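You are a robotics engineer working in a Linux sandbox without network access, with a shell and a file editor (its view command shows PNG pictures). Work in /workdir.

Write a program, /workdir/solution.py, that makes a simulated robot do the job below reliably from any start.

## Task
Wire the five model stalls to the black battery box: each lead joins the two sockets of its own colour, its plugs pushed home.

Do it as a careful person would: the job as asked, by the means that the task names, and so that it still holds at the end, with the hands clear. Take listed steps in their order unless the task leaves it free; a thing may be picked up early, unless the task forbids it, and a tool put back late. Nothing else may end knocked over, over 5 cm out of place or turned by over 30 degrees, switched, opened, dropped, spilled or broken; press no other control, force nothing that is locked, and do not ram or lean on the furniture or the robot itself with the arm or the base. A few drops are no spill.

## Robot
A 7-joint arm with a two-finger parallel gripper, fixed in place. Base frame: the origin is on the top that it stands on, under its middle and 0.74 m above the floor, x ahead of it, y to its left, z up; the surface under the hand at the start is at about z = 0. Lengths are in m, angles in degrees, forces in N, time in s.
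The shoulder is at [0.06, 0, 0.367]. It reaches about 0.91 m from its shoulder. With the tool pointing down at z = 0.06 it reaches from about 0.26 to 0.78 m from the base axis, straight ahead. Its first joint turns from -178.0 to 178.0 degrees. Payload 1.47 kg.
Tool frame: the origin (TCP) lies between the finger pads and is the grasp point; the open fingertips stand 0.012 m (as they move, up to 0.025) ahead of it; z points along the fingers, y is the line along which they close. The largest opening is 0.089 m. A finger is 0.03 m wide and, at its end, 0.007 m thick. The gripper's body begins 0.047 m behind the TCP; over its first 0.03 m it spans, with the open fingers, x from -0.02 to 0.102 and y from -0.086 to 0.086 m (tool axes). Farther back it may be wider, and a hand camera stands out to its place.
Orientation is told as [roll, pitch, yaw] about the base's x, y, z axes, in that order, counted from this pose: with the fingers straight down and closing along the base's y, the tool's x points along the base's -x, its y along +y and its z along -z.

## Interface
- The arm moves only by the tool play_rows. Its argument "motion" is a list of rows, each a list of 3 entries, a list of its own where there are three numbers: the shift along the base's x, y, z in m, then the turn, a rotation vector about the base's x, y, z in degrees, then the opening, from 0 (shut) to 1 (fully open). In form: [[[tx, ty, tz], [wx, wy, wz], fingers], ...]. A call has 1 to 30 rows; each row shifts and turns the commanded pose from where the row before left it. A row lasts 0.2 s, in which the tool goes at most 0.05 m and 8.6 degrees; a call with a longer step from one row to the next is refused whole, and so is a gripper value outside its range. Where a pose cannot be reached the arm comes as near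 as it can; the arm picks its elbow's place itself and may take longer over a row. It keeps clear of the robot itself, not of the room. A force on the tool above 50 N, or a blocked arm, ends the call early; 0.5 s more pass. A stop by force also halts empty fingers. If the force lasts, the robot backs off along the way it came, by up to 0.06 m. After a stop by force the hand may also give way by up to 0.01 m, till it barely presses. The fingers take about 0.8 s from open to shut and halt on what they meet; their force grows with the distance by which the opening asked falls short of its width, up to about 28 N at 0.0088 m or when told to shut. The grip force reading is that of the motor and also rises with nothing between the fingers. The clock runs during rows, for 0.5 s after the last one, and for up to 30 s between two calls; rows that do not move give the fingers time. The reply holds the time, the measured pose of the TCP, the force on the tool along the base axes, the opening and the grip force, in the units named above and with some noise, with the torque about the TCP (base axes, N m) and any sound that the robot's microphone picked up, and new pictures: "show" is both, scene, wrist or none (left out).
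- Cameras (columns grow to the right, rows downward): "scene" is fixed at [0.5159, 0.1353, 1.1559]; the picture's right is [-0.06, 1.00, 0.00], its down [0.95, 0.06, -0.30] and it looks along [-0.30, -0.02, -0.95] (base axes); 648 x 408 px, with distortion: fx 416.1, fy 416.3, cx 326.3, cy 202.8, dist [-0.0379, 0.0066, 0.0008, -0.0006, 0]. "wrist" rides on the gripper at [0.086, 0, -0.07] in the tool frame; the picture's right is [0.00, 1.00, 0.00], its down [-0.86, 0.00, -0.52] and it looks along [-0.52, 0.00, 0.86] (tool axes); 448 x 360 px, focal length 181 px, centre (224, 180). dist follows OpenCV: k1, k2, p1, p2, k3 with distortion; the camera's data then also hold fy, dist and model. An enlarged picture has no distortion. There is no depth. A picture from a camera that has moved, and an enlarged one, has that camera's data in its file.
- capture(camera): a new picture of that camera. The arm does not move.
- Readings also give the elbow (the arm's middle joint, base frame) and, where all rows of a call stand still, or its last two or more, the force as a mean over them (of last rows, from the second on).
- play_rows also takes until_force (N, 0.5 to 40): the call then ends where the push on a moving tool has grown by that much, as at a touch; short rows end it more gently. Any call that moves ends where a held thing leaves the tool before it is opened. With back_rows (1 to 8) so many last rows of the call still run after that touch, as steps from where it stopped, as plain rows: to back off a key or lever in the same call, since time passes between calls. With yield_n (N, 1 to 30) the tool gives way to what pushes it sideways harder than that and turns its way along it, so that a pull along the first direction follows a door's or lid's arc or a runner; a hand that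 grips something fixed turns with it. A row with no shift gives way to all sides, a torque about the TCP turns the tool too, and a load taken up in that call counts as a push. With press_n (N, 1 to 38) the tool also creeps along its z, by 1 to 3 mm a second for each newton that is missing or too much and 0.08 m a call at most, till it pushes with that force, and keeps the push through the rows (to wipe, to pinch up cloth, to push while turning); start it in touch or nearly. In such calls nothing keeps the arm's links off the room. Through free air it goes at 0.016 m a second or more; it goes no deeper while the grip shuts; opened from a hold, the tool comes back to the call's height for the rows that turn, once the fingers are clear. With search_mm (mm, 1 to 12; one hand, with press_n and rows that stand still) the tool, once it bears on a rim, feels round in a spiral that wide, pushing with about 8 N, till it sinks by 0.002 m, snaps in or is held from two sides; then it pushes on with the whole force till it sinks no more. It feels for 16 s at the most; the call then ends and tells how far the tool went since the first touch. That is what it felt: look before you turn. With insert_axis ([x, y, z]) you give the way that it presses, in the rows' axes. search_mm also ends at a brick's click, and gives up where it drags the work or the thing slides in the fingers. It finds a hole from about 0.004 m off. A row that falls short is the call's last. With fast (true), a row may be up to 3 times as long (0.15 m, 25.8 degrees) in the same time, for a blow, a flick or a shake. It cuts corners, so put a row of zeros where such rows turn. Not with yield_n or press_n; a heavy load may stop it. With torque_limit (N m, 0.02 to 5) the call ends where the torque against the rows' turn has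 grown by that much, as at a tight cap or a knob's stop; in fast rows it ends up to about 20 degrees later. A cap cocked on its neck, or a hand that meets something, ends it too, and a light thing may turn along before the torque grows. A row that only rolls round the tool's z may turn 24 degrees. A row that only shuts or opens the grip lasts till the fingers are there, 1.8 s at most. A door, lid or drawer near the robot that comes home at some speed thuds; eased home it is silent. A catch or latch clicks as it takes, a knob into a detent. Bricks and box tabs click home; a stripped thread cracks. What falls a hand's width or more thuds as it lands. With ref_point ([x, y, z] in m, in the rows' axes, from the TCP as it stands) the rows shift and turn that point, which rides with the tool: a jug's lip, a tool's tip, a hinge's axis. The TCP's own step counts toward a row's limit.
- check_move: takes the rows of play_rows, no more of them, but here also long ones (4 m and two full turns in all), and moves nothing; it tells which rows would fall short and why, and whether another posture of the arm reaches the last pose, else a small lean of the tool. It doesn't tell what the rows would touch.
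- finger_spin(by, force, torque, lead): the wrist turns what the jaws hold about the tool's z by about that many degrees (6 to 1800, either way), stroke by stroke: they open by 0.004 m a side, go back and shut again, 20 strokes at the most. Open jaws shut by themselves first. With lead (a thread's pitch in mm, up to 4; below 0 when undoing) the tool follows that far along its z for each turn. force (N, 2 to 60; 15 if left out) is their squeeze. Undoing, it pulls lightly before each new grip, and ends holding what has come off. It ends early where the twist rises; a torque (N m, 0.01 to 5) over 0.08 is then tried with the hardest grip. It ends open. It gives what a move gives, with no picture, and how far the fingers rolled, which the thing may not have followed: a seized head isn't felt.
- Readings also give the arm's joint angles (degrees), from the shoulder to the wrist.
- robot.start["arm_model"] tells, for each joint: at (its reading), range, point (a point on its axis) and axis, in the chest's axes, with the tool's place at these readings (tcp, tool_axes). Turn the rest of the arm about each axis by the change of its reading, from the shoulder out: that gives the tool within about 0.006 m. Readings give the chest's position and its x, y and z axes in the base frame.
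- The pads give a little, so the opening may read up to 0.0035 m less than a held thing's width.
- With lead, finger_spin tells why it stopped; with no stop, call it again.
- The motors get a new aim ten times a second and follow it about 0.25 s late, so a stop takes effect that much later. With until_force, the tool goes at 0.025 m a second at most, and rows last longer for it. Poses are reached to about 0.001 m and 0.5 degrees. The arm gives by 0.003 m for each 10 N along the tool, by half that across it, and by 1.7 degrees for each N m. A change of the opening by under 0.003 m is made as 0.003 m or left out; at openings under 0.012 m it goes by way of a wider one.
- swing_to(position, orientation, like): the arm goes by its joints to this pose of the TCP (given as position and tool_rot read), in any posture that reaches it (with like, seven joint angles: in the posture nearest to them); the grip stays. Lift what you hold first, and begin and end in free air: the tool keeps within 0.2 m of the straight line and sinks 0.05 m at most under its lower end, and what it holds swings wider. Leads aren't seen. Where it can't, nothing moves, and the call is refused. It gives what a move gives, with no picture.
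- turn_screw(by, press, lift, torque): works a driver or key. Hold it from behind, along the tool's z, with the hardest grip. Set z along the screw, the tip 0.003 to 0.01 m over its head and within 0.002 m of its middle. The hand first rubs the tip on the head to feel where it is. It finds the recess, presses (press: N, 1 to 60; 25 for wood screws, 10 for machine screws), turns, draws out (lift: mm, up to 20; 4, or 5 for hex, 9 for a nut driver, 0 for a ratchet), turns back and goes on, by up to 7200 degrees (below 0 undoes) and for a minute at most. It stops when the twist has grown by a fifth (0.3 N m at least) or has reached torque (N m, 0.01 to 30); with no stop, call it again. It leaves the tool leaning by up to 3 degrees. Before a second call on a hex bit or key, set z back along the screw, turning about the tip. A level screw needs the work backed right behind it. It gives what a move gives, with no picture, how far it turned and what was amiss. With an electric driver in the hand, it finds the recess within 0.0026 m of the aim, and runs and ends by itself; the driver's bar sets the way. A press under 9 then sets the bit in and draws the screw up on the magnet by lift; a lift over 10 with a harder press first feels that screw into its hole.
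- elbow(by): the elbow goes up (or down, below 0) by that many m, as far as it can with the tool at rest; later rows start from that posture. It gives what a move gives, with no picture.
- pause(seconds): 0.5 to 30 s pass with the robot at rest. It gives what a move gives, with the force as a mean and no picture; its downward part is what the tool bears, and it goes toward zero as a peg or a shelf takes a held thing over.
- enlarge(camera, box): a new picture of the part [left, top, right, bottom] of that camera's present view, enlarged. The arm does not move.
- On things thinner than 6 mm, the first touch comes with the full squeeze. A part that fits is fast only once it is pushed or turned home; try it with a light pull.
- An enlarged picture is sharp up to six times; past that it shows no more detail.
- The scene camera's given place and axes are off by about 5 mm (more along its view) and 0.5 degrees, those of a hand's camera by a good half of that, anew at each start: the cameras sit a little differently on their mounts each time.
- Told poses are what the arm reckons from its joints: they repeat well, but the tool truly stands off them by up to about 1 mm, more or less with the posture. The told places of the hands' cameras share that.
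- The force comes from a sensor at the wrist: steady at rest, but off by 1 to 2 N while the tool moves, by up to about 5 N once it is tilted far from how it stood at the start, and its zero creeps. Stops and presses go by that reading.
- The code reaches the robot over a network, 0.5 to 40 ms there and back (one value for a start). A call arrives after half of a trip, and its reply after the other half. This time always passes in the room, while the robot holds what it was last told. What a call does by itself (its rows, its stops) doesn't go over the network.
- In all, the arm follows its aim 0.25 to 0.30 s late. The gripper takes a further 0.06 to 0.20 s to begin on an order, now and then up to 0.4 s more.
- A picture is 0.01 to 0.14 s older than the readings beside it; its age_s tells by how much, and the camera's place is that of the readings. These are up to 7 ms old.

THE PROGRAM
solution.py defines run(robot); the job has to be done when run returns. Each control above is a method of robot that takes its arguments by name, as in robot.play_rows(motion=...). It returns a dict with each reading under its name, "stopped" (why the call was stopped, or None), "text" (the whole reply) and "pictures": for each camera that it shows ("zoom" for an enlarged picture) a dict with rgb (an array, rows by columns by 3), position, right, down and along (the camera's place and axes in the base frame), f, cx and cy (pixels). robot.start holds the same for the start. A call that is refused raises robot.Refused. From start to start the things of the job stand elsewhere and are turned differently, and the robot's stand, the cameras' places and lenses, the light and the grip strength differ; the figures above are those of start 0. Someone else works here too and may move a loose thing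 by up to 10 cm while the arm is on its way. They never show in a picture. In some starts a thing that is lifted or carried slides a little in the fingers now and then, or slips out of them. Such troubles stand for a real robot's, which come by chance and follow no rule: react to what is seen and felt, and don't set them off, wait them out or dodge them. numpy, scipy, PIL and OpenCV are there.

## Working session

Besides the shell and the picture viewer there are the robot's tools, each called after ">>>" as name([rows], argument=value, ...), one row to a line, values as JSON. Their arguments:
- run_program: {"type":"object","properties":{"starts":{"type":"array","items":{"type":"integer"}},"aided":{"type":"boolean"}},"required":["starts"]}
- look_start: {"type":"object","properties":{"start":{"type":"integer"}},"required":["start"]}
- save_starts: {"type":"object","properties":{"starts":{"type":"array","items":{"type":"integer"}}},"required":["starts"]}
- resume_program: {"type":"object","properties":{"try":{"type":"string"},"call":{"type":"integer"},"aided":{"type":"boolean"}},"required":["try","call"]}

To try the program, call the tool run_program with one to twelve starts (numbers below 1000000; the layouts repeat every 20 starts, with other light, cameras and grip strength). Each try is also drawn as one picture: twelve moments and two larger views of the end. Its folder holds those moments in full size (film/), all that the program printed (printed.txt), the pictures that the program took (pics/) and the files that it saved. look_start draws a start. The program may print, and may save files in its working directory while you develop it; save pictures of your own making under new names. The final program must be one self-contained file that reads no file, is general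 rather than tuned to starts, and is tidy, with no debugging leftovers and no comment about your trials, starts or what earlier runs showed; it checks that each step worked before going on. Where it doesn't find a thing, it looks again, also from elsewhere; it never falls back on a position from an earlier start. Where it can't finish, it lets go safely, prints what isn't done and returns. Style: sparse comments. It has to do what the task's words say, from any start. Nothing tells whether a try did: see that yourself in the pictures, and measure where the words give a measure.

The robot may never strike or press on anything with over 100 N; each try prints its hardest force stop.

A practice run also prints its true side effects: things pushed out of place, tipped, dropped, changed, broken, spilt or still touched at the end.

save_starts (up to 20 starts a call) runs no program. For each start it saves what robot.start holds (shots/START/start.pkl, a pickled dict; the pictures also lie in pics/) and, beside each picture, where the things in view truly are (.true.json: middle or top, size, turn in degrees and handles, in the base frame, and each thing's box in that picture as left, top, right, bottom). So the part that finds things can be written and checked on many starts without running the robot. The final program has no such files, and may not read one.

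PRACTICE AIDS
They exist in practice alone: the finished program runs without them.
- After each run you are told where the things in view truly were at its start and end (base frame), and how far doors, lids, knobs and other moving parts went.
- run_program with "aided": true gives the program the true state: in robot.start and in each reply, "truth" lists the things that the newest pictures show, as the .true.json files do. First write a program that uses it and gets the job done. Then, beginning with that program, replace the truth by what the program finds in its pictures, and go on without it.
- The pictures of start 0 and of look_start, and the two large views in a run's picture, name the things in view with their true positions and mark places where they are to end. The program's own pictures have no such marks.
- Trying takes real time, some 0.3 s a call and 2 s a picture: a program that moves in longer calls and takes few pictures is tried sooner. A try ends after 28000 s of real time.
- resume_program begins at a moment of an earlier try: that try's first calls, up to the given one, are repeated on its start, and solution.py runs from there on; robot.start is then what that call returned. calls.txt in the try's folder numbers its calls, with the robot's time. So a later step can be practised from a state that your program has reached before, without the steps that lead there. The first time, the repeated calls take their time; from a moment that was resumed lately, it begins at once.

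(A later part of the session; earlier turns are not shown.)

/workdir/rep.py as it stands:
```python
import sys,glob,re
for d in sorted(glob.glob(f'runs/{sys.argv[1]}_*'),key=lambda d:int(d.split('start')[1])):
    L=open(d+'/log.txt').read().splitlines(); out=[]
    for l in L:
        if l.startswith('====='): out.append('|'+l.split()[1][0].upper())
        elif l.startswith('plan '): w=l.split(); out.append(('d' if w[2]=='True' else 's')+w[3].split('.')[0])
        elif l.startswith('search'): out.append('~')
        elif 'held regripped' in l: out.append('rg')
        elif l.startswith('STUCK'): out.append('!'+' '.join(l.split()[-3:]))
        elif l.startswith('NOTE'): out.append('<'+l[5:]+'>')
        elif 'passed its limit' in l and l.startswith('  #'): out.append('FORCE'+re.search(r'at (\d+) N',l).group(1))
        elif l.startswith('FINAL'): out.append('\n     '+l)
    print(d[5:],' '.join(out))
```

>>> run_program(starts=[0,1,2,3,4,5,6,7,8,9,10,12], aided=true)

```text
start 0: the program ran to its end; ended at 795 s after 564 calls; force stops 20, the hardest at 233 N; side effects: yellow lead a is still touched; picture: runs/014_start0/film.png
truly, at the start (base frame, m): red lead middle [0.331, 0.265, 0.016]; red plug middle [0.209, 0.286, 0.02], turned -90.0 degrees; red plug middle [0.209, 0.244, 0.02], turned -90.0 degrees; yellow lead middle [0.334, -0.32, 0.016]; yellow plug middle [0.217, -0.283, 0.02], turned -98.0 degrees; yellow plug middle [0.211, -0.324, 0.02], turned -98.0 degrees; green lead middle [0.323, -0.403, 0.016]; green plug middle [0.205, -0.366, 0.02], turned -98.0 degrees; green plug middle [0.2, -0.408, 0.02], turned -98.0 degrees; blue lead middle [0.331, 0.345, 0.016]; blue plug middle [0.209, 0.366, 0.02], turned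 -90.0 degrees; blue plug middle [0.209, 0.324, 0.02], turned -90.0 degrees; white lead middle [0.331, 0.185, 0.016]; white plug middle [0.209, 0.206, 0.02], turned -90.0 degrees; white plug middle [0.209, 0.164, 0.02], turned -90.0 degrees; wide lead board middle [0.305, 0.265, 0.007], turned -90.0 degrees
truly, at the end (base frame, m): red lead middle [0.429, 0.485, 0.008]; red plug middle [0.52, 0.377, 0.006], turned 46.0 degrees; red plug middle [0.438, 0.478, 0.01], turned -73.0 degrees; yellow lead middle [0.235, -0.037, 0.055]; yellow plug middle [0.14, -0.098, 0.057], turned 1.0 degrees; yellow plug middle [0.304, -0.042, 0.081], turned -37.0 degrees; green lead middle [0.356, -0.039, 0.038]; green plug middle [0.268, -0.063, 0.038], turned -10.0 degrees; green plug middle [0.341, -0.177, 0.006], turned -22.0 degrees; blue lead middle [0.319, -0.173, 0.056]; blue plug middle [0.278, -0.103, 0.079], turned -21.0 degrees; blue plug middle [0.276, -0.077, 0.085], turned 58.0 degrees; white lead middle [0.254, 0.129, 0.019]; white plug middle [0.353, 0.192, 0.022], turned 14.0 degrees; white plug middle [0.127, 0.185, 0.008], turned -177.0 degrees; model stall street middle [0.223, -0.073, 0.04], turned -110.0 degrees
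the hand was stopped over the socket
the yellow plug lies out of the fingers' reach
the yellow plug lies out of the fingers' reach
the yellow plug lies out of the fingers' reach
the hand was stopped over the socket
the green plug lies out of the fingers' reach
the green plug lies out of the fingers' reach
the green plug lies out of the fingers' reach
the white plug did not go home
the white plug is no longer where it was seen
the fingers missed the plug
the fingers missed the plug
the fingers missed the plug
the red plug did not go home
the red plug did not go home
the red plug did not go home
the red plug sprang away
the red plug did not go home
the red plug sprang away
there is no room round the plug
the red plug did not go home
the red plug did not go home
the arm finds no way with the red plug
the fingers missed the plug
the blue plug slipped out of the fingers
the hand was stopped over the socket
the hand was stopped over the socket
seated 1

start 1: the program ran to its end; ended at 788 s after 503 calls; force stops 4, the hardest at 160 N; side effects: none; picture: runs/014_start1/film.png
truly, at the start (base frame, m): red lead middle [0.331, 0.415, 0.016]; red plug middle [0.209, 0.436, 0.02], turned -90.0 degrees; red plug middle [0.209, 0.394, 0.02], turned -90.0 degrees; yellow lead middle [0.318, -0.143, 0.016]; yellow plug middle [0.2, -0.108, 0.02], turned -97.0 degrees; yellow plug middle [0.196, -0.15, 0.02], turned -97.0 degrees; green lead middle [0.309, -0.226, 0.016]; green plug middle [0.191, -0.191, 0.02], turned -97.0 degrees; green plug middle [0.186, -0.233, 0.02], turned -97.0 degrees; blue lead middle [0.331, 0.495, 0.016]; blue plug middle [0.209, 0.516, 0.02], turned -90.0 degrees; blue plug middle [0.209, 0.474, 0.02], turned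 -90.0 degrees; white lead middle [0.331, 0.335, 0.016]; white plug middle [0.209, 0.356, 0.02], turned -90.0 degrees; white plug middle [0.209, 0.314, 0.02], turned -90.0 degrees; model stall street middle [0.262, 0.104, 0.04], turned -88.0 degrees
truly, at the end (base frame, m): red lead middle [0.401, 0.017, 0.015]; red plug middle [0.436, 0.201, 0.006], turned -23.0 degrees; red plug middle [0.393, -0.149, 0.021], turned -47.0 degrees; yellow lead middle [0.244, 0.086, 0.062]; yellow plug middle [0.179, 0.04, 0.057], turned 71.0 degrees; yellow plug middle [0.244, 0.164, 0.043], turned -115.0 degrees; green lead middle [0.187, 0.083, 0.079]; green plug middle [0.252, 0.101, 0.042], turned -167.0 degrees; green plug middle [0.16, 0.194, 0.056], turned -130.0 degrees; blue lead middle [0.286, -0.099, 0.04]; blue plug middle [0.364, -0.228, 0.022], turned -31.0 degrees; blue plug middle [0.26, 0.037, 0.043], turned -171.0 degrees; white lead middle [0.216, 0.21, 0.047]; white plug middle [0.361, 0.218, 0.009], turned 102.0 degrees; white plug middle [0.249, 0.278, 0.006], turned 74.0 degrees; model stall street middle [0.242, 0.1, 0.04], turned -83.0 degrees
the white plug lies out of the fingers' reach
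the white plug lies out of the fingers' reach
the white plug lies out of the fingers' reach
the white plug lies out of the fingers' reach
the red plug did not go home
the red plug did not go home
the hand was stopped as it tilted
the red plug did not go home
the red plug is no longer where it was seen
the red plug was laid down to be taken the other way round
the red plug is no longer where it was seen
the hand was stopped as it tilted
the blue plug did not go home
the fingers missed the plug
the fingers missed the plug
the fingers missed the plug
seated 6

start 2: the program ran to its end; ended at 753 s after 536 calls; force stops 3, the hardest at 149 N; side effects: green lead is still touched; picture: runs/014_start2/film.png
truly, at the start (base frame, m): red lead middle [0.281, 0.415, 0.016]; red plug middle [0.159, 0.436, 0.02], turned -90.0 degrees; red plug middle [0.159, 0.394, 0.02], turned -90.0 degrees; yellow lead middle [0.271, -0.153, 0.016]; yellow plug middle [0.148, -0.142, 0.02], turned -85.0 degrees; yellow plug middle [0.152, -0.184, 0.02], turned -85.0 degrees; green lead middle [0.278, -0.237, 0.016]; green plug middle [0.155, -0.226, 0.02], turned -85.0 degrees; green plug middle [0.159, -0.268, 0.02], turned -85.0 degrees; blue lead middle [0.281, 0.495, 0.016]; blue plug middle [0.159, 0.516, 0.02], turned -90.0 degrees; blue plug middle [0.159, 0.474, 0.02], turned -90.0 degrees; white lead middle [0.281, 0.335, 0.016]; white plug middle [0.159, 0.356, 0.02], turned -90.0 degrees; white plug middle [0.159, 0.314, 0.02], turned -90.0 degrees; wide lead board middle [0.255, 0.415, 0.007], turned -90.0 degrees
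truly, at the end (base frame, m): red lead middle [0.277, 0.248, 0.031]; red plug middle [0.212, 0.359, 0.022], turned 83.0 degrees; red plug middle [0.362, 0.217, 0.008], turned 18.0 degrees; yellow lead middle [0.191, 0.07, 0.044]; yellow plug middle [0.168, 0.057, 0.057], turned 75.0 degrees; yellow plug middle [0.178, -0.087, 0.011], turned -9.0 degrees; green lead middle [0.202, 0.157, 0.084]; green plug middle [0.25, 0.106, 0.042], turned -156.0 degrees; green plug middle [0.174, 0.213, 0.056], turned 120.0 degrees; blue lead middle [0.356, -0.064, 0.045]; blue plug middle [0.37, -0.177, 0.022], turned 47.0 degrees; blue plug middle [0.248, 0.042, 0.043], turned -175.0 degrees; white lead middle [0.117, 0.288, 0.04]; white plug middle [0.067, 0.43, 0.008], turned -94.0 degrees; white plug middle [0.172, 0.162, 0.059], turned 33.0 degrees; model stall street middle [0.24, 0.107, 0.04], turned -92.0 degrees
the yellow plug lies out of the fingers' reach
the yellow plug lies out of the fingers' reach
the yellow plug lies out of the fingers' reach
the yellow plug lies out of the fingers' reach
the white plug lies out of the fingers' reach
the white plug sprang away
the fingers missed the plug
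the fingers missed the plug
the red plug did not go home
there is no room round the plug
the red plug did not go home
the red plug is no longer where it was seen
the fingers missed the plug
the red plug lies out of the fingers' reach
the blue plug did not go home
the blue plug sprang away
the fingers missed the plug
the fingers missed the plug
the fingers missed the plug
seated 5

start 3: the program ran to its end; ended at 668 s after 461 calls; force stops 5, the hardest at 130 N; side effects: yellow lead a is still touched; picture: runs/014_start3/film.png
truly, at the start (base frame, m): red lead middle [0.32, 0.316, 0.016]; red plug middle [0.198, 0.337, 0.02], turned -90.0 degrees; red plug middle [0.198, 0.296, 0.02], turned -90.0 degrees; yellow lead middle [0.342, -0.245, 0.016]; yellow plug middle [0.221, -0.219, 0.02], turned -92.0 degrees; yellow plug middle [0.22, -0.261, 0.02], turned -92.0 degrees; green lead middle [0.339, -0.329, 0.016]; green plug middle [0.218, -0.303, 0.02], turned -92.0 degrees; green plug middle [0.217, -0.345, 0.02], turned -92.0 degrees; blue lead middle [0.32, 0.396, 0.016]; blue plug middle [0.199, 0.417, 0.02], turned -90.0 degrees; blue plug middle [0.199, 0.376, 0.02], turned -90.0 degrees; white lead middle [0.319, 0.236, 0.016]; white plug middle [0.198, 0.257, 0.02], turned -90.0 degrees; white plug middle [0.198, 0.216, 0.02], turned -90.0 degrees; wide lead board middle [0.294, 0.316, 0.007], turned -90.0 degrees
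truly, at the end (base frame, m): red lead middle [0.244, 0.471, 0.025]; red plug middle [0.14, 0.337, 0.009], turned -119.0 degrees; red plug middle [0.373, 0.534, 0.008], turned -35.0 degrees; yellow lead middle [0.254, -0.145, 0.051]; yellow plug middle [0.139, -0.06, 0.056], turned -10.0 degrees; yellow plug middle [0.192, -0.244, 0.011], turned -79.0 degrees; green lead middle [0.363, -0.011, 0.047]; green plug middle [0.361, -0.14, 0.006], turned -2.0 degrees; blue lead middle [0.381, 0.028, 0.041]; blue plug middle [0.331, 0.159, 0.007], turned 117.0 degrees; blue plug middle [0.315, 0.049, 0.048], turned 147.0 degrees; white lead middle [0.403, 0.267, 0.021]; white plug middle [0.261, 0.173, 0.009], turned -61.0 degrees; white plug middle [0.483, 0.293, 0.006], turned 150.0 degrees; model stall street middle [0.226, -0.051, 0.04], turned -121.0 degrees; narrow lead board middle [0.307, -0.324, 0.007], turned -84.0 degrees
the yellow plug slipped out of the fingers
the hand was stopped over the plug
there is no room round the plug
the yellow plug lies out of the fingers' reach
the hand was stopped over the socket
the green plug lies out of the fingers' reach
the green plug lies out of the fingers' reach
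the green plug lies out of the fingers' reach
the white plug did not go home
the white plug sprang away
the white plug did not go home
the white plug sprang away
the hand was stopped as it tilted
the fingers missed the plug
the red plug lies out of the fingers' reach
the fingers missed the plug
the red plug did not go home
the red plug did not go home
the red plug did not go home
the arm finds no way with the red plug
the red plug did not go home
the red plug sprang away
the hand was stopped over the socket
the blue plug lies out of the fingers' reach
the blue plug lies out of the fingers' reach
the blue plug lies out of the fingers' reach
seated 1

start 4: the program ran to its end; ended at 762 s after 502 calls; force stops 0; side effects: none; picture: runs/014_start4/film.png
truly, at the start (base frame, m): red lead middle [0.323, 0.366, 0.016]; red plug middle [0.2, 0.382, 0.02], turned -87.0 degrees; red plug middle [0.202, 0.34, 0.02], turned -87.0 degrees; yellow lead middle [0.284, -0.191, 0.016]; yellow plug middle [0.161, -0.186, 0.02], turned -82.0 degrees; yellow plug middle [0.166, -0.228, 0.02], turned -82.0 degrees; green lead middle [0.295, -0.275, 0.016]; green plug middle [0.172, -0.27, 0.02], turned -82.0 degrees; green plug middle [0.177, -0.311, 0.02], turned -82.0 degrees; blue lead middle [0.319, 0.446, 0.016]; blue plug middle [0.196, 0.462, 0.02], turned -87.0 degrees; blue plug middle [0.198, 0.42, 0.02], turned -87.0 degrees; white lead middle [0.326, 0.286, 0.016]; white plug middle [0.204, 0.302, 0.02], turned -87.0 degrees; white plug middle [0.206, 0.26, 0.02], turned -87.0 degrees; model stall street middle [0.332, 0.048, 0.04], turned -89.0 degrees
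truly, at the end (base frame, m): red lead middle [0.32, 0.116, 0.066]; red plug middle [0.334, 0.231, 0.007], turned 104.0 degrees; red plug middle [0.264, 0.046, 0.057], turned 96.0 degrees; yellow lead middle [0.256, 0.104, 0.072]; yellow plug middle [0.264, -0.006, 0.056], turned 17.0 degrees; yellow plug middle [0.344, 0.11, 0.043], turned 87.0 degrees; green lead middle [0.361, 0.1, 0.088]; green plug middle [0.344, 0.046, 0.042], turned -4.0 degrees; green plug middle [0.264, 0.15, 0.059], turned 44.0 degrees; blue lead middle [0.365, -0.019, 0.098]; blue plug middle [0.264, -0.057, 0.057], turned 5.0 degrees; blue plug middle [0.344, -0.018, 0.042], turned -170.0 degrees; white lead middle [0.313, 0.127, 0.064]; white plug middle [0.241, 0.258, 0.02], turned -145.0 degrees; white plug middle [0.263, 0.098, 0.056], turned 90.0 degrees; model stall street middle [0.334, 0.046, 0.04], turned -90.0 degrees
the white plug is no longer where it was seen
the hand cannot be brought over the white plug
there is no room round the plug
the white plug sprang away
the red plug did not go home
the red plug is no longer where it was seen
the red plug did not go home
the red plug is no longer where it was seen
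the red plug did not go home
the red plug sprang away
the red plug lies out of the fingers' reach
the blue plug sprang away
the blue plug did not go home
the blue plug is no longer where it was seen
seated 8

start 5: the program ran to its end; ended at 1008 s after 726 calls; force stops 3, the hardest at 217 N; side effects: oti cloth was pushed out of place; picture: runs/014_start5/film.png
truly, at the start (base frame, m): red lead middle [0.291, 0.318, 0.016]; red plug middle [0.169, 0.333, 0.02], turned -87.0 degrees; red plug middle [0.171, 0.291, 0.02], turned -87.0 degrees; yellow lead middle [0.309, -0.27, 0.016]; yellow plug middle [0.187, -0.253, 0.02], turned -88.0 degrees; yellow plug middle [0.189, -0.294, 0.02], turned -88.0 degrees; green lead middle [0.312, -0.354, 0.016]; green plug middle [0.19, -0.337, 0.02], turned -88.0 degrees; green plug middle [0.191, -0.378, 0.02], turned -88.0 degrees; blue lead middle [0.287, 0.398, 0.016]; blue plug middle [0.165, 0.413, 0.02], turned -87.0 degrees; blue plug middle [0.167, 0.371, 0.02], turned -87.0 degrees; white lead middle [0.295, 0.238, 0.016]; white plug middle [0.173, 0.253, 0.02], turned -87.0 degrees; white plug middle [0.175, 0.211, 0.02], turned -87.0 degrees; wide lead board middle [0.265, 0.317, 0.007], turned -87.0 degrees
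truly, at the end (base frame, m): red lead middle [0.38, 0.19, 0.017]; red plug middle [0.379, 0.042, 0.006], turned -180.0 degrees; red plug middle [0.441, 0.21, 0.008], turned -41.0 degrees; yellow lead middle [0.234, -0.252, 0.043]; yellow plug middle [0.185, -0.205, 0.056], turned 8.0 degrees; yellow plug middle [0.245, -0.335, 0.006], turned 9.0 degrees; green lead middle [0.281, -0.271, 0.063]; green plug middle [0.269, -0.161, 0.042], turned -15.0 degrees; green plug middle [0.187, -0.374, 0.022], turned 9.0 degrees; blue lead middle [0.218, 0.067, 0.027]; blue plug middle [0.25, 0.223, 0.02], turned -161.0 degrees; blue plug middle [0.3, -0.057, 0.031], turned 20.0 degrees; white lead middle [0.295, -0.079, 0.07]; white plug middle [0.277, -0.126, 0.023], turned 5.0 degrees; white plug middle [0.197, -0.101, 0.057], turned 154.0 degrees; model stall street middle [0.26, -0.16, 0.04], turned -96.0 degrees
the yellow plug sprang away
the yellow plug sprang away
the yellow plug did not go home
the yellow plug did not go home
the hand was stopped as it tilted
there is no room round the plug
the green plug did not go home
the green plug did not go home
the green plug is no longer where it was seen
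the green plug did not go home
the green plug sprang away
the green plug did not go home
the green plug is no longer where it was seen
the arm finds no way with the green plug
the white plug sprang away
the hand was stopped over the socket
the hand cannot be brought over the white plug
the white plug lies out of the fingers' reach
the red plug did not go home
the red plug did not go home
the red plug is no longer where it was seen
the red plug did not go home
the red plug did not go home
the red plug sprang away
the red plug lies out of the fingers' reach
the red plug lies out of the fingers' reach
the hand was stopped over the socket
the hand cannot be brought over the blue plug
the hand cannot be brought over the blue plug
the hand cannot be brought over the blue plug
seated 3

start 6: the program ran to its end; ended at 611 s after 448 calls; force stops 5, the hardest at 173 N; side effects: yellow lead a is still touched; picture: runs/014_start6/film.png
truly, at the start (base frame, m): red lead middle [0.34, 0.285, 0.016]; red plug middle [0.217, 0.289, 0.02], turned -82.0 degrees; red plug middle [0.223, 0.248, 0.02], turned -82.0 degrees; yellow lead middle [0.353, -0.282, 0.016]; yellow plug middle [0.231, -0.261, 0.02], turned -90.0 degrees; yellow plug middle [0.231, -0.303, 0.02], turned -90.0 degrees; green lead middle [0.352, -0.366, 0.016]; green plug middle [0.231, -0.345, 0.02], turned -90.0 degrees; green plug middle [0.231, -0.387, 0.02], turned -90.0 degrees; blue lead middle [0.33, 0.364, 0.016]; blue plug middle [0.206, 0.369, 0.02], turned -82.0 degrees; blue plug middle [0.212, 0.327, 0.02], turned -82.0 degrees; white lead middle [0.351, 0.205, 0.016]; white plug middle [0.228, 0.21, 0.02], turned -82.0 degrees; white plug middle [0.233, 0.169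, 0.02], turned -82.0 degrees; wide lead board middle [0.315, 0.281, 0.007], turned -82.0 degrees
truly, at the end (base frame, m): red lead middle [0.182, 0.279, 0.015]; red plug middle [0.123, 0.435, 0.009], turned 146.0 degrees; red plug middle [0.296, 0.139, 0.011], turned -103.0 degrees; yellow lead middle [0.26, -0.086, 0.071]; yellow plug middle [0.141, -0.1, 0.056], turned -19.0 degrees; yellow plug middle [0.266, -0.012, 0.043], turned -54.0 degrees; green lead middle [0.355, -0.05, 0.036]; green plug middle [0.344, -0.19, 0.006], turned -132.0 degrees; blue lead middle [0.364, -0.063, 0.037]; blue plug middle [0.395, 0.082, 0.006], turned -163.0 degrees; blue plug middle [0.257, -0.047, 0.045], turned -168.0 degrees; white lead middle [0.516, 0.257, 0.004]; white plug middle [0.488, 0.057, 0.006], turned 171.0 degrees; white plug middle [0.44, 0.432, 0.01], turned 58.0 degrees; model stall street middle [0.223, -0.072, 0.04], turned -108.0 degrees; narrow lead board middle [0.324, -0.343, 0.007], turned -87.0 degrees
the yellow plug is no longer where it was seen
the yellow plug is no longer where it was seen
the hand was stopped over the socket
the yellow plug lies out of the fingers' reach
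the hand was stopped over the socket
the green plug lies out of the fingers' reach
the green plug is no longer where it was seen
the green plug lies out of the fingers' reach
the white plug did not go home
the white plug sprang away
the white plug is no longer where it was seen
the white plug lies out of the fingers' reach
the fingers missed the plug
there is no room round the plug
the hand was stopped as it tilted
there is no room round the plug
the red plug did not go home
the red plug sprang away
the hand was stopped over the socket
the hand was stopped over the socket
the blue plug lies out of the fingers' reach
the hand was stopped over the socket
seated 1

start 7: the program ran to its end; ended at 892 s after 636 calls; force stops 12, the hardest at 72 N; side effects: none; picture: runs/014_start7/film.png
truly, at the start (base frame, m): red lead middle [0.316, 0.407, 0.016]; red plug middle [0.193, 0.417, 0.02], turned -85.0 degrees; red plug middle [0.197, 0.376, 0.02], turned -85.0 degrees; yellow lead middle [0.323, -0.152, 0.016]; yellow plug middle [0.203, -0.123, 0.02], turned -94.0 degrees; yellow plug middle [0.2, -0.164, 0.02], turned -94.0 degrees; green lead middle [0.317, -0.236, 0.016]; green plug middle [0.198, -0.206, 0.02], turned -94.0 degrees; green plug middle [0.195, -0.248, 0.02], turned -94.0 degrees; blue lead middle [0.31, 0.486, 0.016]; blue plug middle [0.186, 0.497, 0.02], turned -85.0 degrees; blue plug middle [0.19, 0.455, 0.02], turned -85.0 degrees; white lead middle [0.323, 0.327, 0.016]; white plug middle [0.2, 0.338, 0.02], turned -85.0 degrees; white plug middle [0.203, 0.296, 0.02], turned -85.0 degrees; model stall street middle [0.265, 0.087, 0.04], turned -90.0 degrees
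truly, at the end (base frame, m): red lead middle [0.273, 0.402, 0.019]; red plug middle [0.174, 0.296, 0.008], turned 132.0 degrees; red plug middle [0.384, 0.433, 0.023], turned -20.0 degrees; yellow lead middle [0.247, 0.141, 0.049]; yellow plug middle [0.311, 0.077, 0.057], turned 106.0 degrees; yellow plug middle [0.308, 0.218, 0.043], turned -138.0 degrees; green lead middle [0.443, 0.141, 0.067]; green plug middle [0.346, 0.166, 0.043], turned -138.0 degrees; green plug middle [0.482, 0.271, 0.01], turned -10.0 degrees; blue lead middle [0.457, 0.126, 0.071]; blue plug middle [0.455, 0.102, 0.08], turned 155.0 degrees; blue plug middle [0.462, 0.201, 0.015], turned 106.0 degrees; white lead middle [0.354, 0.253, 0.045]; white plug middle [0.264, 0.366, 0.02], turned 22.0 degrees; white plug middle [0.389, 0.3, 0.006], turned 77.0 degrees; model stall street middle [0.337, 0.161, 0.04], turned -54.0 degrees
the green plug sprang away
the hand was stopped as it tilted
the hand was stopped over the plug
the hand was stopped over the plug
the white plug did not go home
the white plug did not go home
the arm was stopped on its way
the hand was stopped over the plug
the fingers missed the plug
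there is no room round the plug
the red plug did not go home
the red plug did not go home
the red plug did not go home
the red plug is no longer where it was seen
the red plug did not go home
the hand was stopped as it tilted
the red plug did not go home
the red plug sprang away
the hand was stopped over the plug
the blue plug did not go home
the blue plug did not go home
the arm was stopped on its way
the blue plug did not go home
the arm was stopped on its way
the blue plug did not go home
the arm was stopped on its way
the blue plug lies out of the fingers' reach
seated 3

start 8: the program ran to its end; ended at 829 s after 525 calls; force stops 1, the hardest at 50 N; side effects: none; picture: runs/014_start8/film.png
truly, at the start (base frame, m): red lead middle [0.322, 0.331, 0.016]; red plug middle [0.199, 0.325, 0.02], turned -77.0 degrees; red plug middle [0.208, 0.284, 0.02], turned -77.0 degrees; yellow lead middle [0.305, -0.273, 0.016]; yellow plug middle [0.187, -0.238, 0.02], turned -96.0 degrees; yellow plug middle [0.182, -0.28, 0.02], turned -96.0 degrees; green lead middle [0.296, -0.356, 0.016]; green plug middle [0.177, -0.322, 0.02], turned -96.0 degrees; green plug middle [0.173, -0.363, 0.02], turned -96.0 degrees; blue lead middle [0.305, 0.409, 0.016]; blue plug middle [0.181, 0.403, 0.02], turned -77.0 degrees; blue plug middle [0.191, 0.362, 0.02], turned -77.0 degrees; white lead middle [0.34, 0.253, 0.016]; white plug middle [0.217, 0.247, 0.02], turned -77.0 degrees; white plug middle [0.226, 0.206, 0.02], turned -77.0 degrees; wide lead board middle [0.297, 0.326, 0.007], turned -77.0 degrees
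truly, at the end (base frame, m): red lead middle [0.17, 0.262, 0.051]; red plug middle [0.215, 0.314, 0.022], turned -164.0 degrees; red plug middle [0.16, 0.186, 0.008], turned 162.0 degrees; yellow lead middle [0.269, 0.007, 0.054]; yellow plug middle [0.214, -0.043, 0.057], turned 18.0 degrees; yellow plug middle [0.296, 0.071, 0.043], turned 176.0 degrees; green lead middle [0.303, 0.088, 0.094]; green plug middle [0.295, 0.007, 0.043], turned -3.0 degrees; green plug middle [0.218, 0.113, 0.059], turned 14.0 degrees; blue lead middle [0.391, 0.112, 0.047]; blue plug middle [0.518, -0.001, 0.013], turned -142.0 degrees; blue plug middle [0.343, 0.168, 0.029], turned -80.0 degrees; white lead middle [0.458, 0.117, 0.005]; white plug middle [0.389, 0.202, 0.006], turned -127.0 degrees; white plug middle [0.483, 0.157, 0.012], turned 24.0 degrees; model stall street middle [0.285, 0.007, 0.04], turned -91.0 degrees
the white plug did not go home
the white plug sprang away
the white plug lies out of the fingers' reach
the white plug lies out of the fingers' reach
the white plug lies out of the fingers' reach
the red plug did not go home
the red plug did not go home
the red plug is no longer where it was seen
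the red plug lies out of the fingers' reach
the red plug did not go home
the red plug did not go home
the fingers missed the plug
the red plug lies out of the fingers' reach
the blue plug did not go home
the blue plug did not go home
the blue plug did not go home
the arm finds no way with the blue plug
the blue plug did not go home
the blue plug sprang away
the blue plug lies out of the fingers' reach
the blue plug lies out of the fingers' reach
seated 4

start 9: the program ran to its end; ended at 1075 s after 675 calls; force stops 0; side effects: none; picture: runs/014_start9/film.png
truly, at the start (base frame, m): red lead middle [0.329, 0.371, 0.016]; red plug middle [0.207, 0.386, 0.02], turned -87.0 degrees; red plug middle [0.209, 0.344, 0.02], turned -87.0 degrees; yellow lead middle [0.338, -0.196, 0.016]; yellow plug middle [0.22, -0.162, 0.02], turned -96.0 degrees; yellow plug middle [0.215, -0.203, 0.02], turned -96.0 degrees; green lead middle [0.329, -0.279, 0.016]; green plug middle [0.211, -0.245, 0.02], turned -96.0 degrees; green plug middle [0.206, -0.287, 0.02], turned -96.0 degrees; blue lead middle [0.325, 0.451, 0.016]; blue plug middle [0.202, 0.466, 0.02], turned -87.0 degrees; blue plug middle [0.205, 0.424, 0.02], turned -87.0 degrees; white lead middle [0.334, 0.291, 0.016]; white plug middle [0.211, 0.306, 0.02], turned -87.0 degrees; white plug middle [0.213, 0.264, 0.02], turned -87.0 degrees; wide lead board middle [0.304, 0.37, 0.007], turned -87.0 degrees
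truly, at the end (base frame, m): red lead middle [0.247, 0.13, 0.075]; red plug middle [0.289, 0.179, 0.043], turned 24.0 degrees; red plug middle [0.208, 0.051, 0.057], turned 95.0 degrees; yellow lead middle [0.247, 0.098, 0.057]; yellow plug middle [0.208, -0.001, 0.057], turned 48.0 degrees; yellow plug middle [0.289, 0.114, 0.045], turned 96.0 degrees; green lead middle [0.205, 0.062, 0.069]; green plug middle [0.288, 0.05, 0.043], turned 178.0 degrees; green plug middle [0.209, 0.155, 0.057], turned 131.0 degrees; blue lead middle [0.209, 0.021, 0.088]; blue plug middle [0.208, -0.052, 0.057], turned -131.0 degrees; blue plug middle [0.288, -0.014, 0.042], turned -4.0 degrees; white lead middle [0.349, 0.08, 0.06]; white plug middle [0.459, 0.005, 0.006], turned 130.0 degrees; white plug middle [0.209, 0.103, 0.057], turned 95.0 degrees; model stall street middle [0.278, 0.051, 0.04], turned -90.0 degrees
the yellow plug did not go home
the yellow plug is no longer where it was seen
the white plug sprang away
the white plug did not go home
the arm was stopped on its way
the white plug did not go home
the white plug sprang away
the white plug sprang away
the red plug did not go home
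the hand was stopped as it tilted
the red plug did not go home
the red plug did not go home
the red plug did not go home
the fingers missed the plug
the fingers missed the plug
the fingers missed the plug
seated 9

start 10: the program ran to its end; ended at 474 s after 359 calls; force stops 4, the hardest at 123 N; side effects: none; picture: runs/014_start10/film.png
truly, at the start (base frame, m): red lead middle [0.331, 0.365, 0.016]; red plug middle [0.209, 0.386, 0.02], turned -90.0 degrees; red plug middle [0.209, 0.344, 0.02], turned -90.0 degrees; yellow lead middle [0.355, -0.201, 0.016]; yellow plug middle [0.235, -0.174, 0.02], turned -93.0 degrees; yellow plug middle [0.233, -0.216, 0.02], turned -93.0 degrees; green lead middle [0.351, -0.285, 0.016]; green plug middle [0.231, -0.258, 0.02], turned -93.0 degrees; green plug middle [0.229, -0.3, 0.02], turned -93.0 degrees; blue lead middle [0.331, 0.445, 0.016]; blue plug middle [0.209, 0.466, 0.02], turned -90.0 degrees; blue plug middle [0.209, 0.424, 0.02], turned -90.0 degrees; white lead middle [0.331, 0.285, 0.016]; white plug middle [0.209, 0.306, 0.02], turned -90.0 degrees; white plug middle [0.209, 0.264, 0.02], turned -90.0 degrees; wide lead board middle [0.305, 0.365, 0.007], turned -90.0 degrees
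truly, at the end (base frame, m): red lead middle [0.33, 0.412, 0.016]; red plug middle [0.211, 0.444, 0.02], turned -101.0 degrees; red plug middle [0.207, 0.406, 0.02], turned -96.0 degrees; yellow lead middle [0.185, 0.181, 0.069]; yellow plug middle [0.153, 0.084, 0.057], turned 52.0 degrees; yellow plug middle [0.248, 0.188, 0.042], turned -178.0 degrees; green lead middle [0.306, -0.002, 0.032]; green plug middle [0.24, 0.124, 0.043], turned -179.0 degrees; green plug middle [0.443, -0.084, 0.006], turned 153.0 degrees; blue lead middle [0.349, 0.071, 0.014]; blue plug middle [0.352, 0.279, 0.022], turned 179.0 degrees; blue plug middle [0.26, -0.071, 0.014], turned -106.0 degrees; white lead middle [0.322, 0.328, 0.016]; white plug middle [0.203, 0.37, 0.02], turned -96.0 degrees; white plug middle [0.201, 0.328, 0.02], turned -103.0 degrees; model stall street middle [0.229, 0.126, 0.04], turned -98.0 degrees
the green plug sprang away
the green plug did not go home
the green plug sprang away
the green plug sprang away
the green plug is no longer where it was seen
the white plug lies out of the fingers' reach
the white plug lies out of the fingers' reach
the white plug lies out of the fingers' reach
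the white plug lies out of the fingers' reach
the red plug lies out of the fingers' reach
the red plug lies out of the fingers' reach
the red plug lies out of the fingers' reach
the red plug lies out of the fingers' reach
the hand was stopped over the socket
the hand was stopped over the plug
the hand was stopped over the plug
the hand was stopped over the plug
seated 3

start 12: the program ran to its end; ended at 766 s after 507 calls; force stops 2, the hardest at 77 N; side effects: oti cloth was pushed out of place; yellow lead a is still touched; yellow lead is still touched; green lead is still touched; picture: runs/014_start12/film.png
truly, at the start (base frame, m): red lead middle [0.275, 0.424, 0.016]; red plug middle [0.153, 0.438, 0.02], turned -86.0 degrees; red plug middle [0.155, 0.396, 0.02], turned -87.0 degrees; yellow lead middle [0.286, -0.163, 0.016]; yellow plug middle [0.168, -0.129, 0.02], turned -96.0 degrees; yellow plug middle [0.163, -0.17, 0.02], turned -96.0 degrees; green lead middle [0.277, -0.246, 0.016]; green plug middle [0.158, -0.212, 0.02], turned -96.0 degrees; green plug middle [0.154, -0.254, 0.02], turned -96.0 degrees; blue lead middle [0.27, 0.504, 0.016]; blue plug middle [0.148, 0.518, 0.02], turned -86.0 degrees; blue plug middle [0.15, 0.476, 0.02], turned -87.0 degrees; white lead middle [0.28, 0.344, 0.016]; white plug middle [0.157, 0.358, 0.02], turned -86.0 degrees; white plug middle [0.16, 0.316, 0.02], turned -87.0 degrees; model stall street middle [0.233, 0.089, 0.04], turned -88.0 degrees
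truly, at the end (base frame, m): red lead middle [0.273, 0.307, 0.017]; red plug middle [0.302, 0.192, 0.006], turned 16.0 degrees; red plug middle [0.232, 0.295, 0.022], turned 171.0 degrees; yellow lead middle [0.149, -0.152, 0.052]; yellow plug middle [0.141, -0.084, 0.058], turned 94.0 degrees; yellow plug middle [0.103, -0.297, 0.02], turned 125.0 degrees; green lead middle [0.199, 0.019, 0.067]; green plug middle [0.228, -0.048, 0.043], turned -179.0 degrees; green plug middle [0.168, 0.069, 0.056], turned 142.0 degrees; blue lead middle [0.228, 0.352, 0.026]; blue plug middle [0.283, 0.218, 0.01], turned 40.0 degrees; blue plug middle [0.335, 0.352, 0.022], turned 22.0 degrees; white lead middle [0.266, 0.052, 0.064]; white plug middle [0.252, -0.019, 0.028], turned 169.0 degrees; white plug middle [0.159, 0.018, 0.057], turned 86.0 degrees; model stall street middle [0.218, -0.046, 0.04], turned -101.0 degrees
the hand cannot be brought over the yellow plug
the hand cannot be brought over the yellow plug
the hand cannot be brought over the yellow plug
the hand cannot be brought over the yellow plug
the hand was stopped over the socket
the white plug lies out of the fingers' reach
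the white plug lies out of the fingers' reach
the white plug is no longer where it was seen
the hand was stopped as it tilted
the red plug did not go home
the red plug did not go home
the red plug is no longer where it was seen
the red plug lies out of the fingers' reach
the red plug lies out of the fingers' reach
the blue plug did not go home
the blue plug did not go home
the blue plug did not go home
the blue plug is no longer where it was seen
the blue plug lies out of the fingers' reach
the blue plug lies out of the fingers' reach
the blue plug lies out of the fingers' reach
seated 4
```

```bash
cd /workdir && ls && wc -l src/*.py && python3 rep.py 014 | head -200
```

```text
base.py
build.py
devlib.py
exp1.py
exp2.py
exp3.py
exp4.py
geo.py
mont.py
order.txt
pics
rep.py
runs
sh.py
shots
solution.py
src
src_v1
start0
t1.py
t10.py
t11.py
t12.py
t2.py
t3.py
t4.py
t5.py
t6.py
t7.py
t8.py
t9.py
t_col.py
t_kin.py
topview.py
tr.py
v
   85 src/arm.py
   59 src/dev.py
  587 src/job.py
  116 src/kin.py
  101 src/plug.py
  195 src/see.py
  126 src/world.py
 1269 total
014_start0 |Y d30 |Y s75 FORCE58 rg FORCE61 !over the socket |Y !the fingers' reach |Y !the fingers' reach |Y !the fingers' reach |G d30 FORCE204 !over the socket |G !the fingers' reach |G !the fingers' reach |G !the fingers' reach |W d30 !it was seen |W d36 !missed the plug |W d36 !missed the plug |W d36 !missed the plug |R d30 FORCE56 FORCE54 FORCE84 rg FORCE81 rg FORCE86 FORCE92 !plug sprang away |R d30 FORCE120 FORCE52 !plug sprang away |R d54 !round the plug |R s75 rg FORCE66 FORCE67 FORCE69 rg FORCE66 FORCE53 FORCE57 rg !the red plug |B d30 !missed the plug |B s110 !of the fingers |B d42 FORCE83 !over the socket |B d42 FORCE233 !over the socket FORCE109 
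     FINAL white3:OUT white5:OUT red2:OUT red9:OUT yellow1:OUT yellow8:OUT green4:OUT green7:OUT blue0:OUT blue6:OUT cpu 41
014_start1 |Y d30 ~ |Y d42 ~ FORCE52 |G d30 |G d30 |W d48 ~ |W !the fingers' reach |W !the fingers' reach |W !the fingers' reach |W !the fingers' reach |R d30 ~ rg ~ FORCE160 FORCE117 !as it tilted |R d30 ~ FORCE124 !it was seen |R s-70 !other way round |R s75 !it was seen |B d30 ~ |B s90 !as it tilted |B d30 ~ !missed the plug |B d48 !missed the plug |B d48 !missed the plug 
     FINAL white3:OUT white5:OUT red2:OUT red9:OUT yellow1:1 yellow8:OUT green4:OUT green7:OUT blue0:OUT blue6:OUT cpu 33
014_start2 |Y d30 ~ |Y !the fingers' reach |Y !the fingers' reach |Y !the fingers' reach |Y !the fingers' reach |G d30 |G d42 |W d42 ~ |W !the fingers' reach |W s110 !plug sprang away |W s75 !missed the plug |W s75 !missed the plug |R d30 ~ !round the plug |R s75 rg ~ !it was seen |R s75 !missed the plug |R !the fingers' reach |B d30 ~ |B d30 ~ FORCE79 FORCE149 FORCE50 !plug sprang away |B d42 !missed the plug |B d48 !missed the plug |B d42 !missed the plug 
     FINAL white3:3 white5:OUT red2:OUT red9:OUT yellow1:1 yellow8:OUT green4:-0 green7:0 blue0:OUT blue6:1 cpu 44
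014_start3 |Y d30 |Y s75 !of the fingers |Y d42 FORCE61 !over the plug |Y s90 !round the plug |Y !the fingers' reach |G d30 FORCE95 !over the socket |G !the fingers' reach |G !the fingers' reach |G !the fingers' reach |W d30 ~ !plug sprang away |W d30 ~ FORCE130 !plug sprang away |W s75 !as it tilted |W FORCE63 d30 !missed the plug |R !the fingers' reach |R s110 !missed the plug |R d30 rg rg rg !the red plug |R d30 !plug sprang away |B d36 FORCE50 !over the socket |B !the fingers' reach |B !the fingers' reach |B !the fingers' reach 
     FINAL white3:OUT white5:OUT red2:OUT red9:OUT yellow1:OUT yellow8:OUT green4:OUT green7:OUT blue0:OUT blue6:OUT cpu 42
014_start4 |Y d30 |Y d36 ~ |G d30 |G d36 |W d30 |W s75 !it was seen |W d30 !the white plug |W s110 !round the plug |W s90 !plug sprang away |R d30 ~ |R d42 ~ !it was seen |R d36 ~ !it was seen |R d30 ~ !plug sprang away |R !the fingers' reach |B d30 |B s75 !plug sprang away |B d36 !it was seen |B d30 ~ 
     FINAL white3:-0 white5:OUT red2:1 red9:OUT yellow1:-0 yellow8:1 green4:3 green7:0 blue0:1 blue6:0 cpu 31
014_start5 |Y d30 ~ |Y s110 !plug sprang away |Y s110 !plug sprang away |Y d42 ~ rg !as it tilted |Y d54 !round the plug |G d30 ~ |G d30 FORCE132 rg !it was seen |G s75 rg !plug sprang away |G s90 rg !it was seen |G d42 !the green plug |W d30 |W s75 !plug sprang away |W d42 FORCE67 !over the socket |W s75 !the white plug |W !the fingers' reach |R d30 rg !it was seen |R d30 rg FORCE217 !plug sprang away |R !the fingers' reach |R !the fingers' reach |B d30 !over the socket |B d54 !the blue plug |B d54 !the blue plug |B d54 !the blue plug 
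     FINAL white3:OUT white5:OUT red2:OUT red9:OUT yellow1:OUT yellow8:OUT green4:OUT green7:OUT blue0:OUT blue6:OUT cpu 44
014_start6 |Y d48 |Y s75 !it was seen |Y d30 !it was seen |Y d42 FORCE79 !over the socket |Y !the fingers' reach |G d30 FORCE84 !over the socket |G !the fingers' reach |G d30 !it was seen |G !the fingers' reach |W d42 !plug sprang away |W d36 !it was seen |W !the fingers' reach |W d36 !missed the plug |R d30 !round the plug |R s110 !as it tilted |R s90 !round the plug |R d48 !plug sprang away |B d30 FORCE72 !over the socket |B d42 FORCE173 !over the socket |B !the fingers' reach |B d30 FORCE127 !over the socket 
     FINAL white3:OUT white5:OUT red2:OUT red9:OUT yellow1:OUT yellow8:OUT green4:OUT green7:OUT blue0:OUT blue6:OUT cpu 41
014_start7 |Y d30 ~ |Y s75 rg |G d30 ~ |G s110 !plug sprang away |G s60 FORCE64 !as it tilted |G d30 FORCE52 !over the plug |G d30 FORCE56 !over the plug |W d30 rg FORCE56 !on its way |W s110 FORCE57 !over the plug |W d54 !missed the plug |W d42 !round the plug |R d30 rg rg !it was seen |R d30 !as it tilted |R d30 !plug sprang away |R d30 FORCE52 !over the plug |B d30 rg FORCE60 !on its way |B d36 FORCE72 !on its way |B d54 FORCE50 FORCE61 FORCE50 FORCE68 !on its way |B !the fingers' reach 
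     FINAL white3:OUT white5:OUT red2:OUT red9:OUT yellow1:OUT yellow8:OUT green4:OUT green7:OUT blue0:OUT blue6:OUT cpu 42
014_start8 |Y d30 ~ |Y s110 rg ~ |G d30 |G d42 ~ |W d30 ~ !plug sprang away |W !the fingers' reach |W !the fingers' reach |W !the fingers' reach |R d30 ~ rg !it was seen |R !the fingers' reach |R d30 ~ rg FORCE50 !missed the plug |R !the fingers' reach |B d30 ~ rg ~ rg ~ rg !the blue plug |B d54 ~ !plug sprang away |B !the fingers' reach |B !the fingers' reach 
     FINAL white3:OUT white5:OUT red2:OUT red9:OUT yellow1:OUT yellow8:OUT green4:OUT green7:OUT blue0:OUT blue6:OUT cpu 35
014_start9 |Y d30 ~ |Y s75 rg ~ !it was seen |Y s90 rg ~ |G d30 ~ |G d30 ~ |W d30 ~ |W s90 !plug sprang away |W d30 ~ !on its way |W d42 ~ !plug sprang away |W s90 !plug sprang away |R d30 ~ |R d54 ~ !as it tilted |R d30 ~ rg rg !missed the plug |R d30 !missed the plug |R d30 ~ |B d36 ~ |B s90 !missed the plug |B d48 ~ 
     FINAL white3:1 white5:OUT red2:1 red9:1 yellow1:1 yellow8:3 green4:1 green7:1 blue0:1 blue6:0 cpu 35
014_start10 |Y d30 |Y s75 rg |G d30 ~ |G s110 !plug sprang away |G s60 rg FORCE110 FORCE50 FORCE113 !plug sprang away |G s90 !plug sprang away |G s90 !it was seen |W !the fingers' reach |W !the fingers' reach |W !the fingers' reach |W !the fingers' reach |R !the fingers' reach |R !the fingers' reach |R !the fingers' reach |R !the fingers' reach |B d30 FORCE123 !over the socket |B s75 !over the plug |B s75 !over the plug |B s90 !over the plug 
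     FINAL white3:OUT white5:OUT red2:OUT red9:OUT yellow1:OUT yellow8:OUT green4:OUT green7:OUT blue0:OUT blue6:OUT cpu 33
014_start12 |Y d30 ~ |Y s110 !the yellow plug |Y s110 !the yellow plug |Y s110 !the yellow plug |Y s110 !the yellow plug |G d30 ~ |G d42 ~ |W d30 |W d48 FORCE77 !over the socket |W !the fingers' reach |W !the fingers' reach |W s-110 !it was seen |R s75 !as it tilted |R s75 rg ~ rg ~ !it was seen |R !the fingers' reach |R !the fingers' reach |B d30 ~ rg ~ rg ~ FORCE55 !it was seen |B !the fingers' reach |B !the fingers' reach |B !the fingers' reach 
     FINAL white3:OUT white5:OUT red2:OUT red9:OUT yellow1:OUT yellow8:OUT green4:OUT green7:OUT blue0:OUT blue6:OUT cpu 39
```

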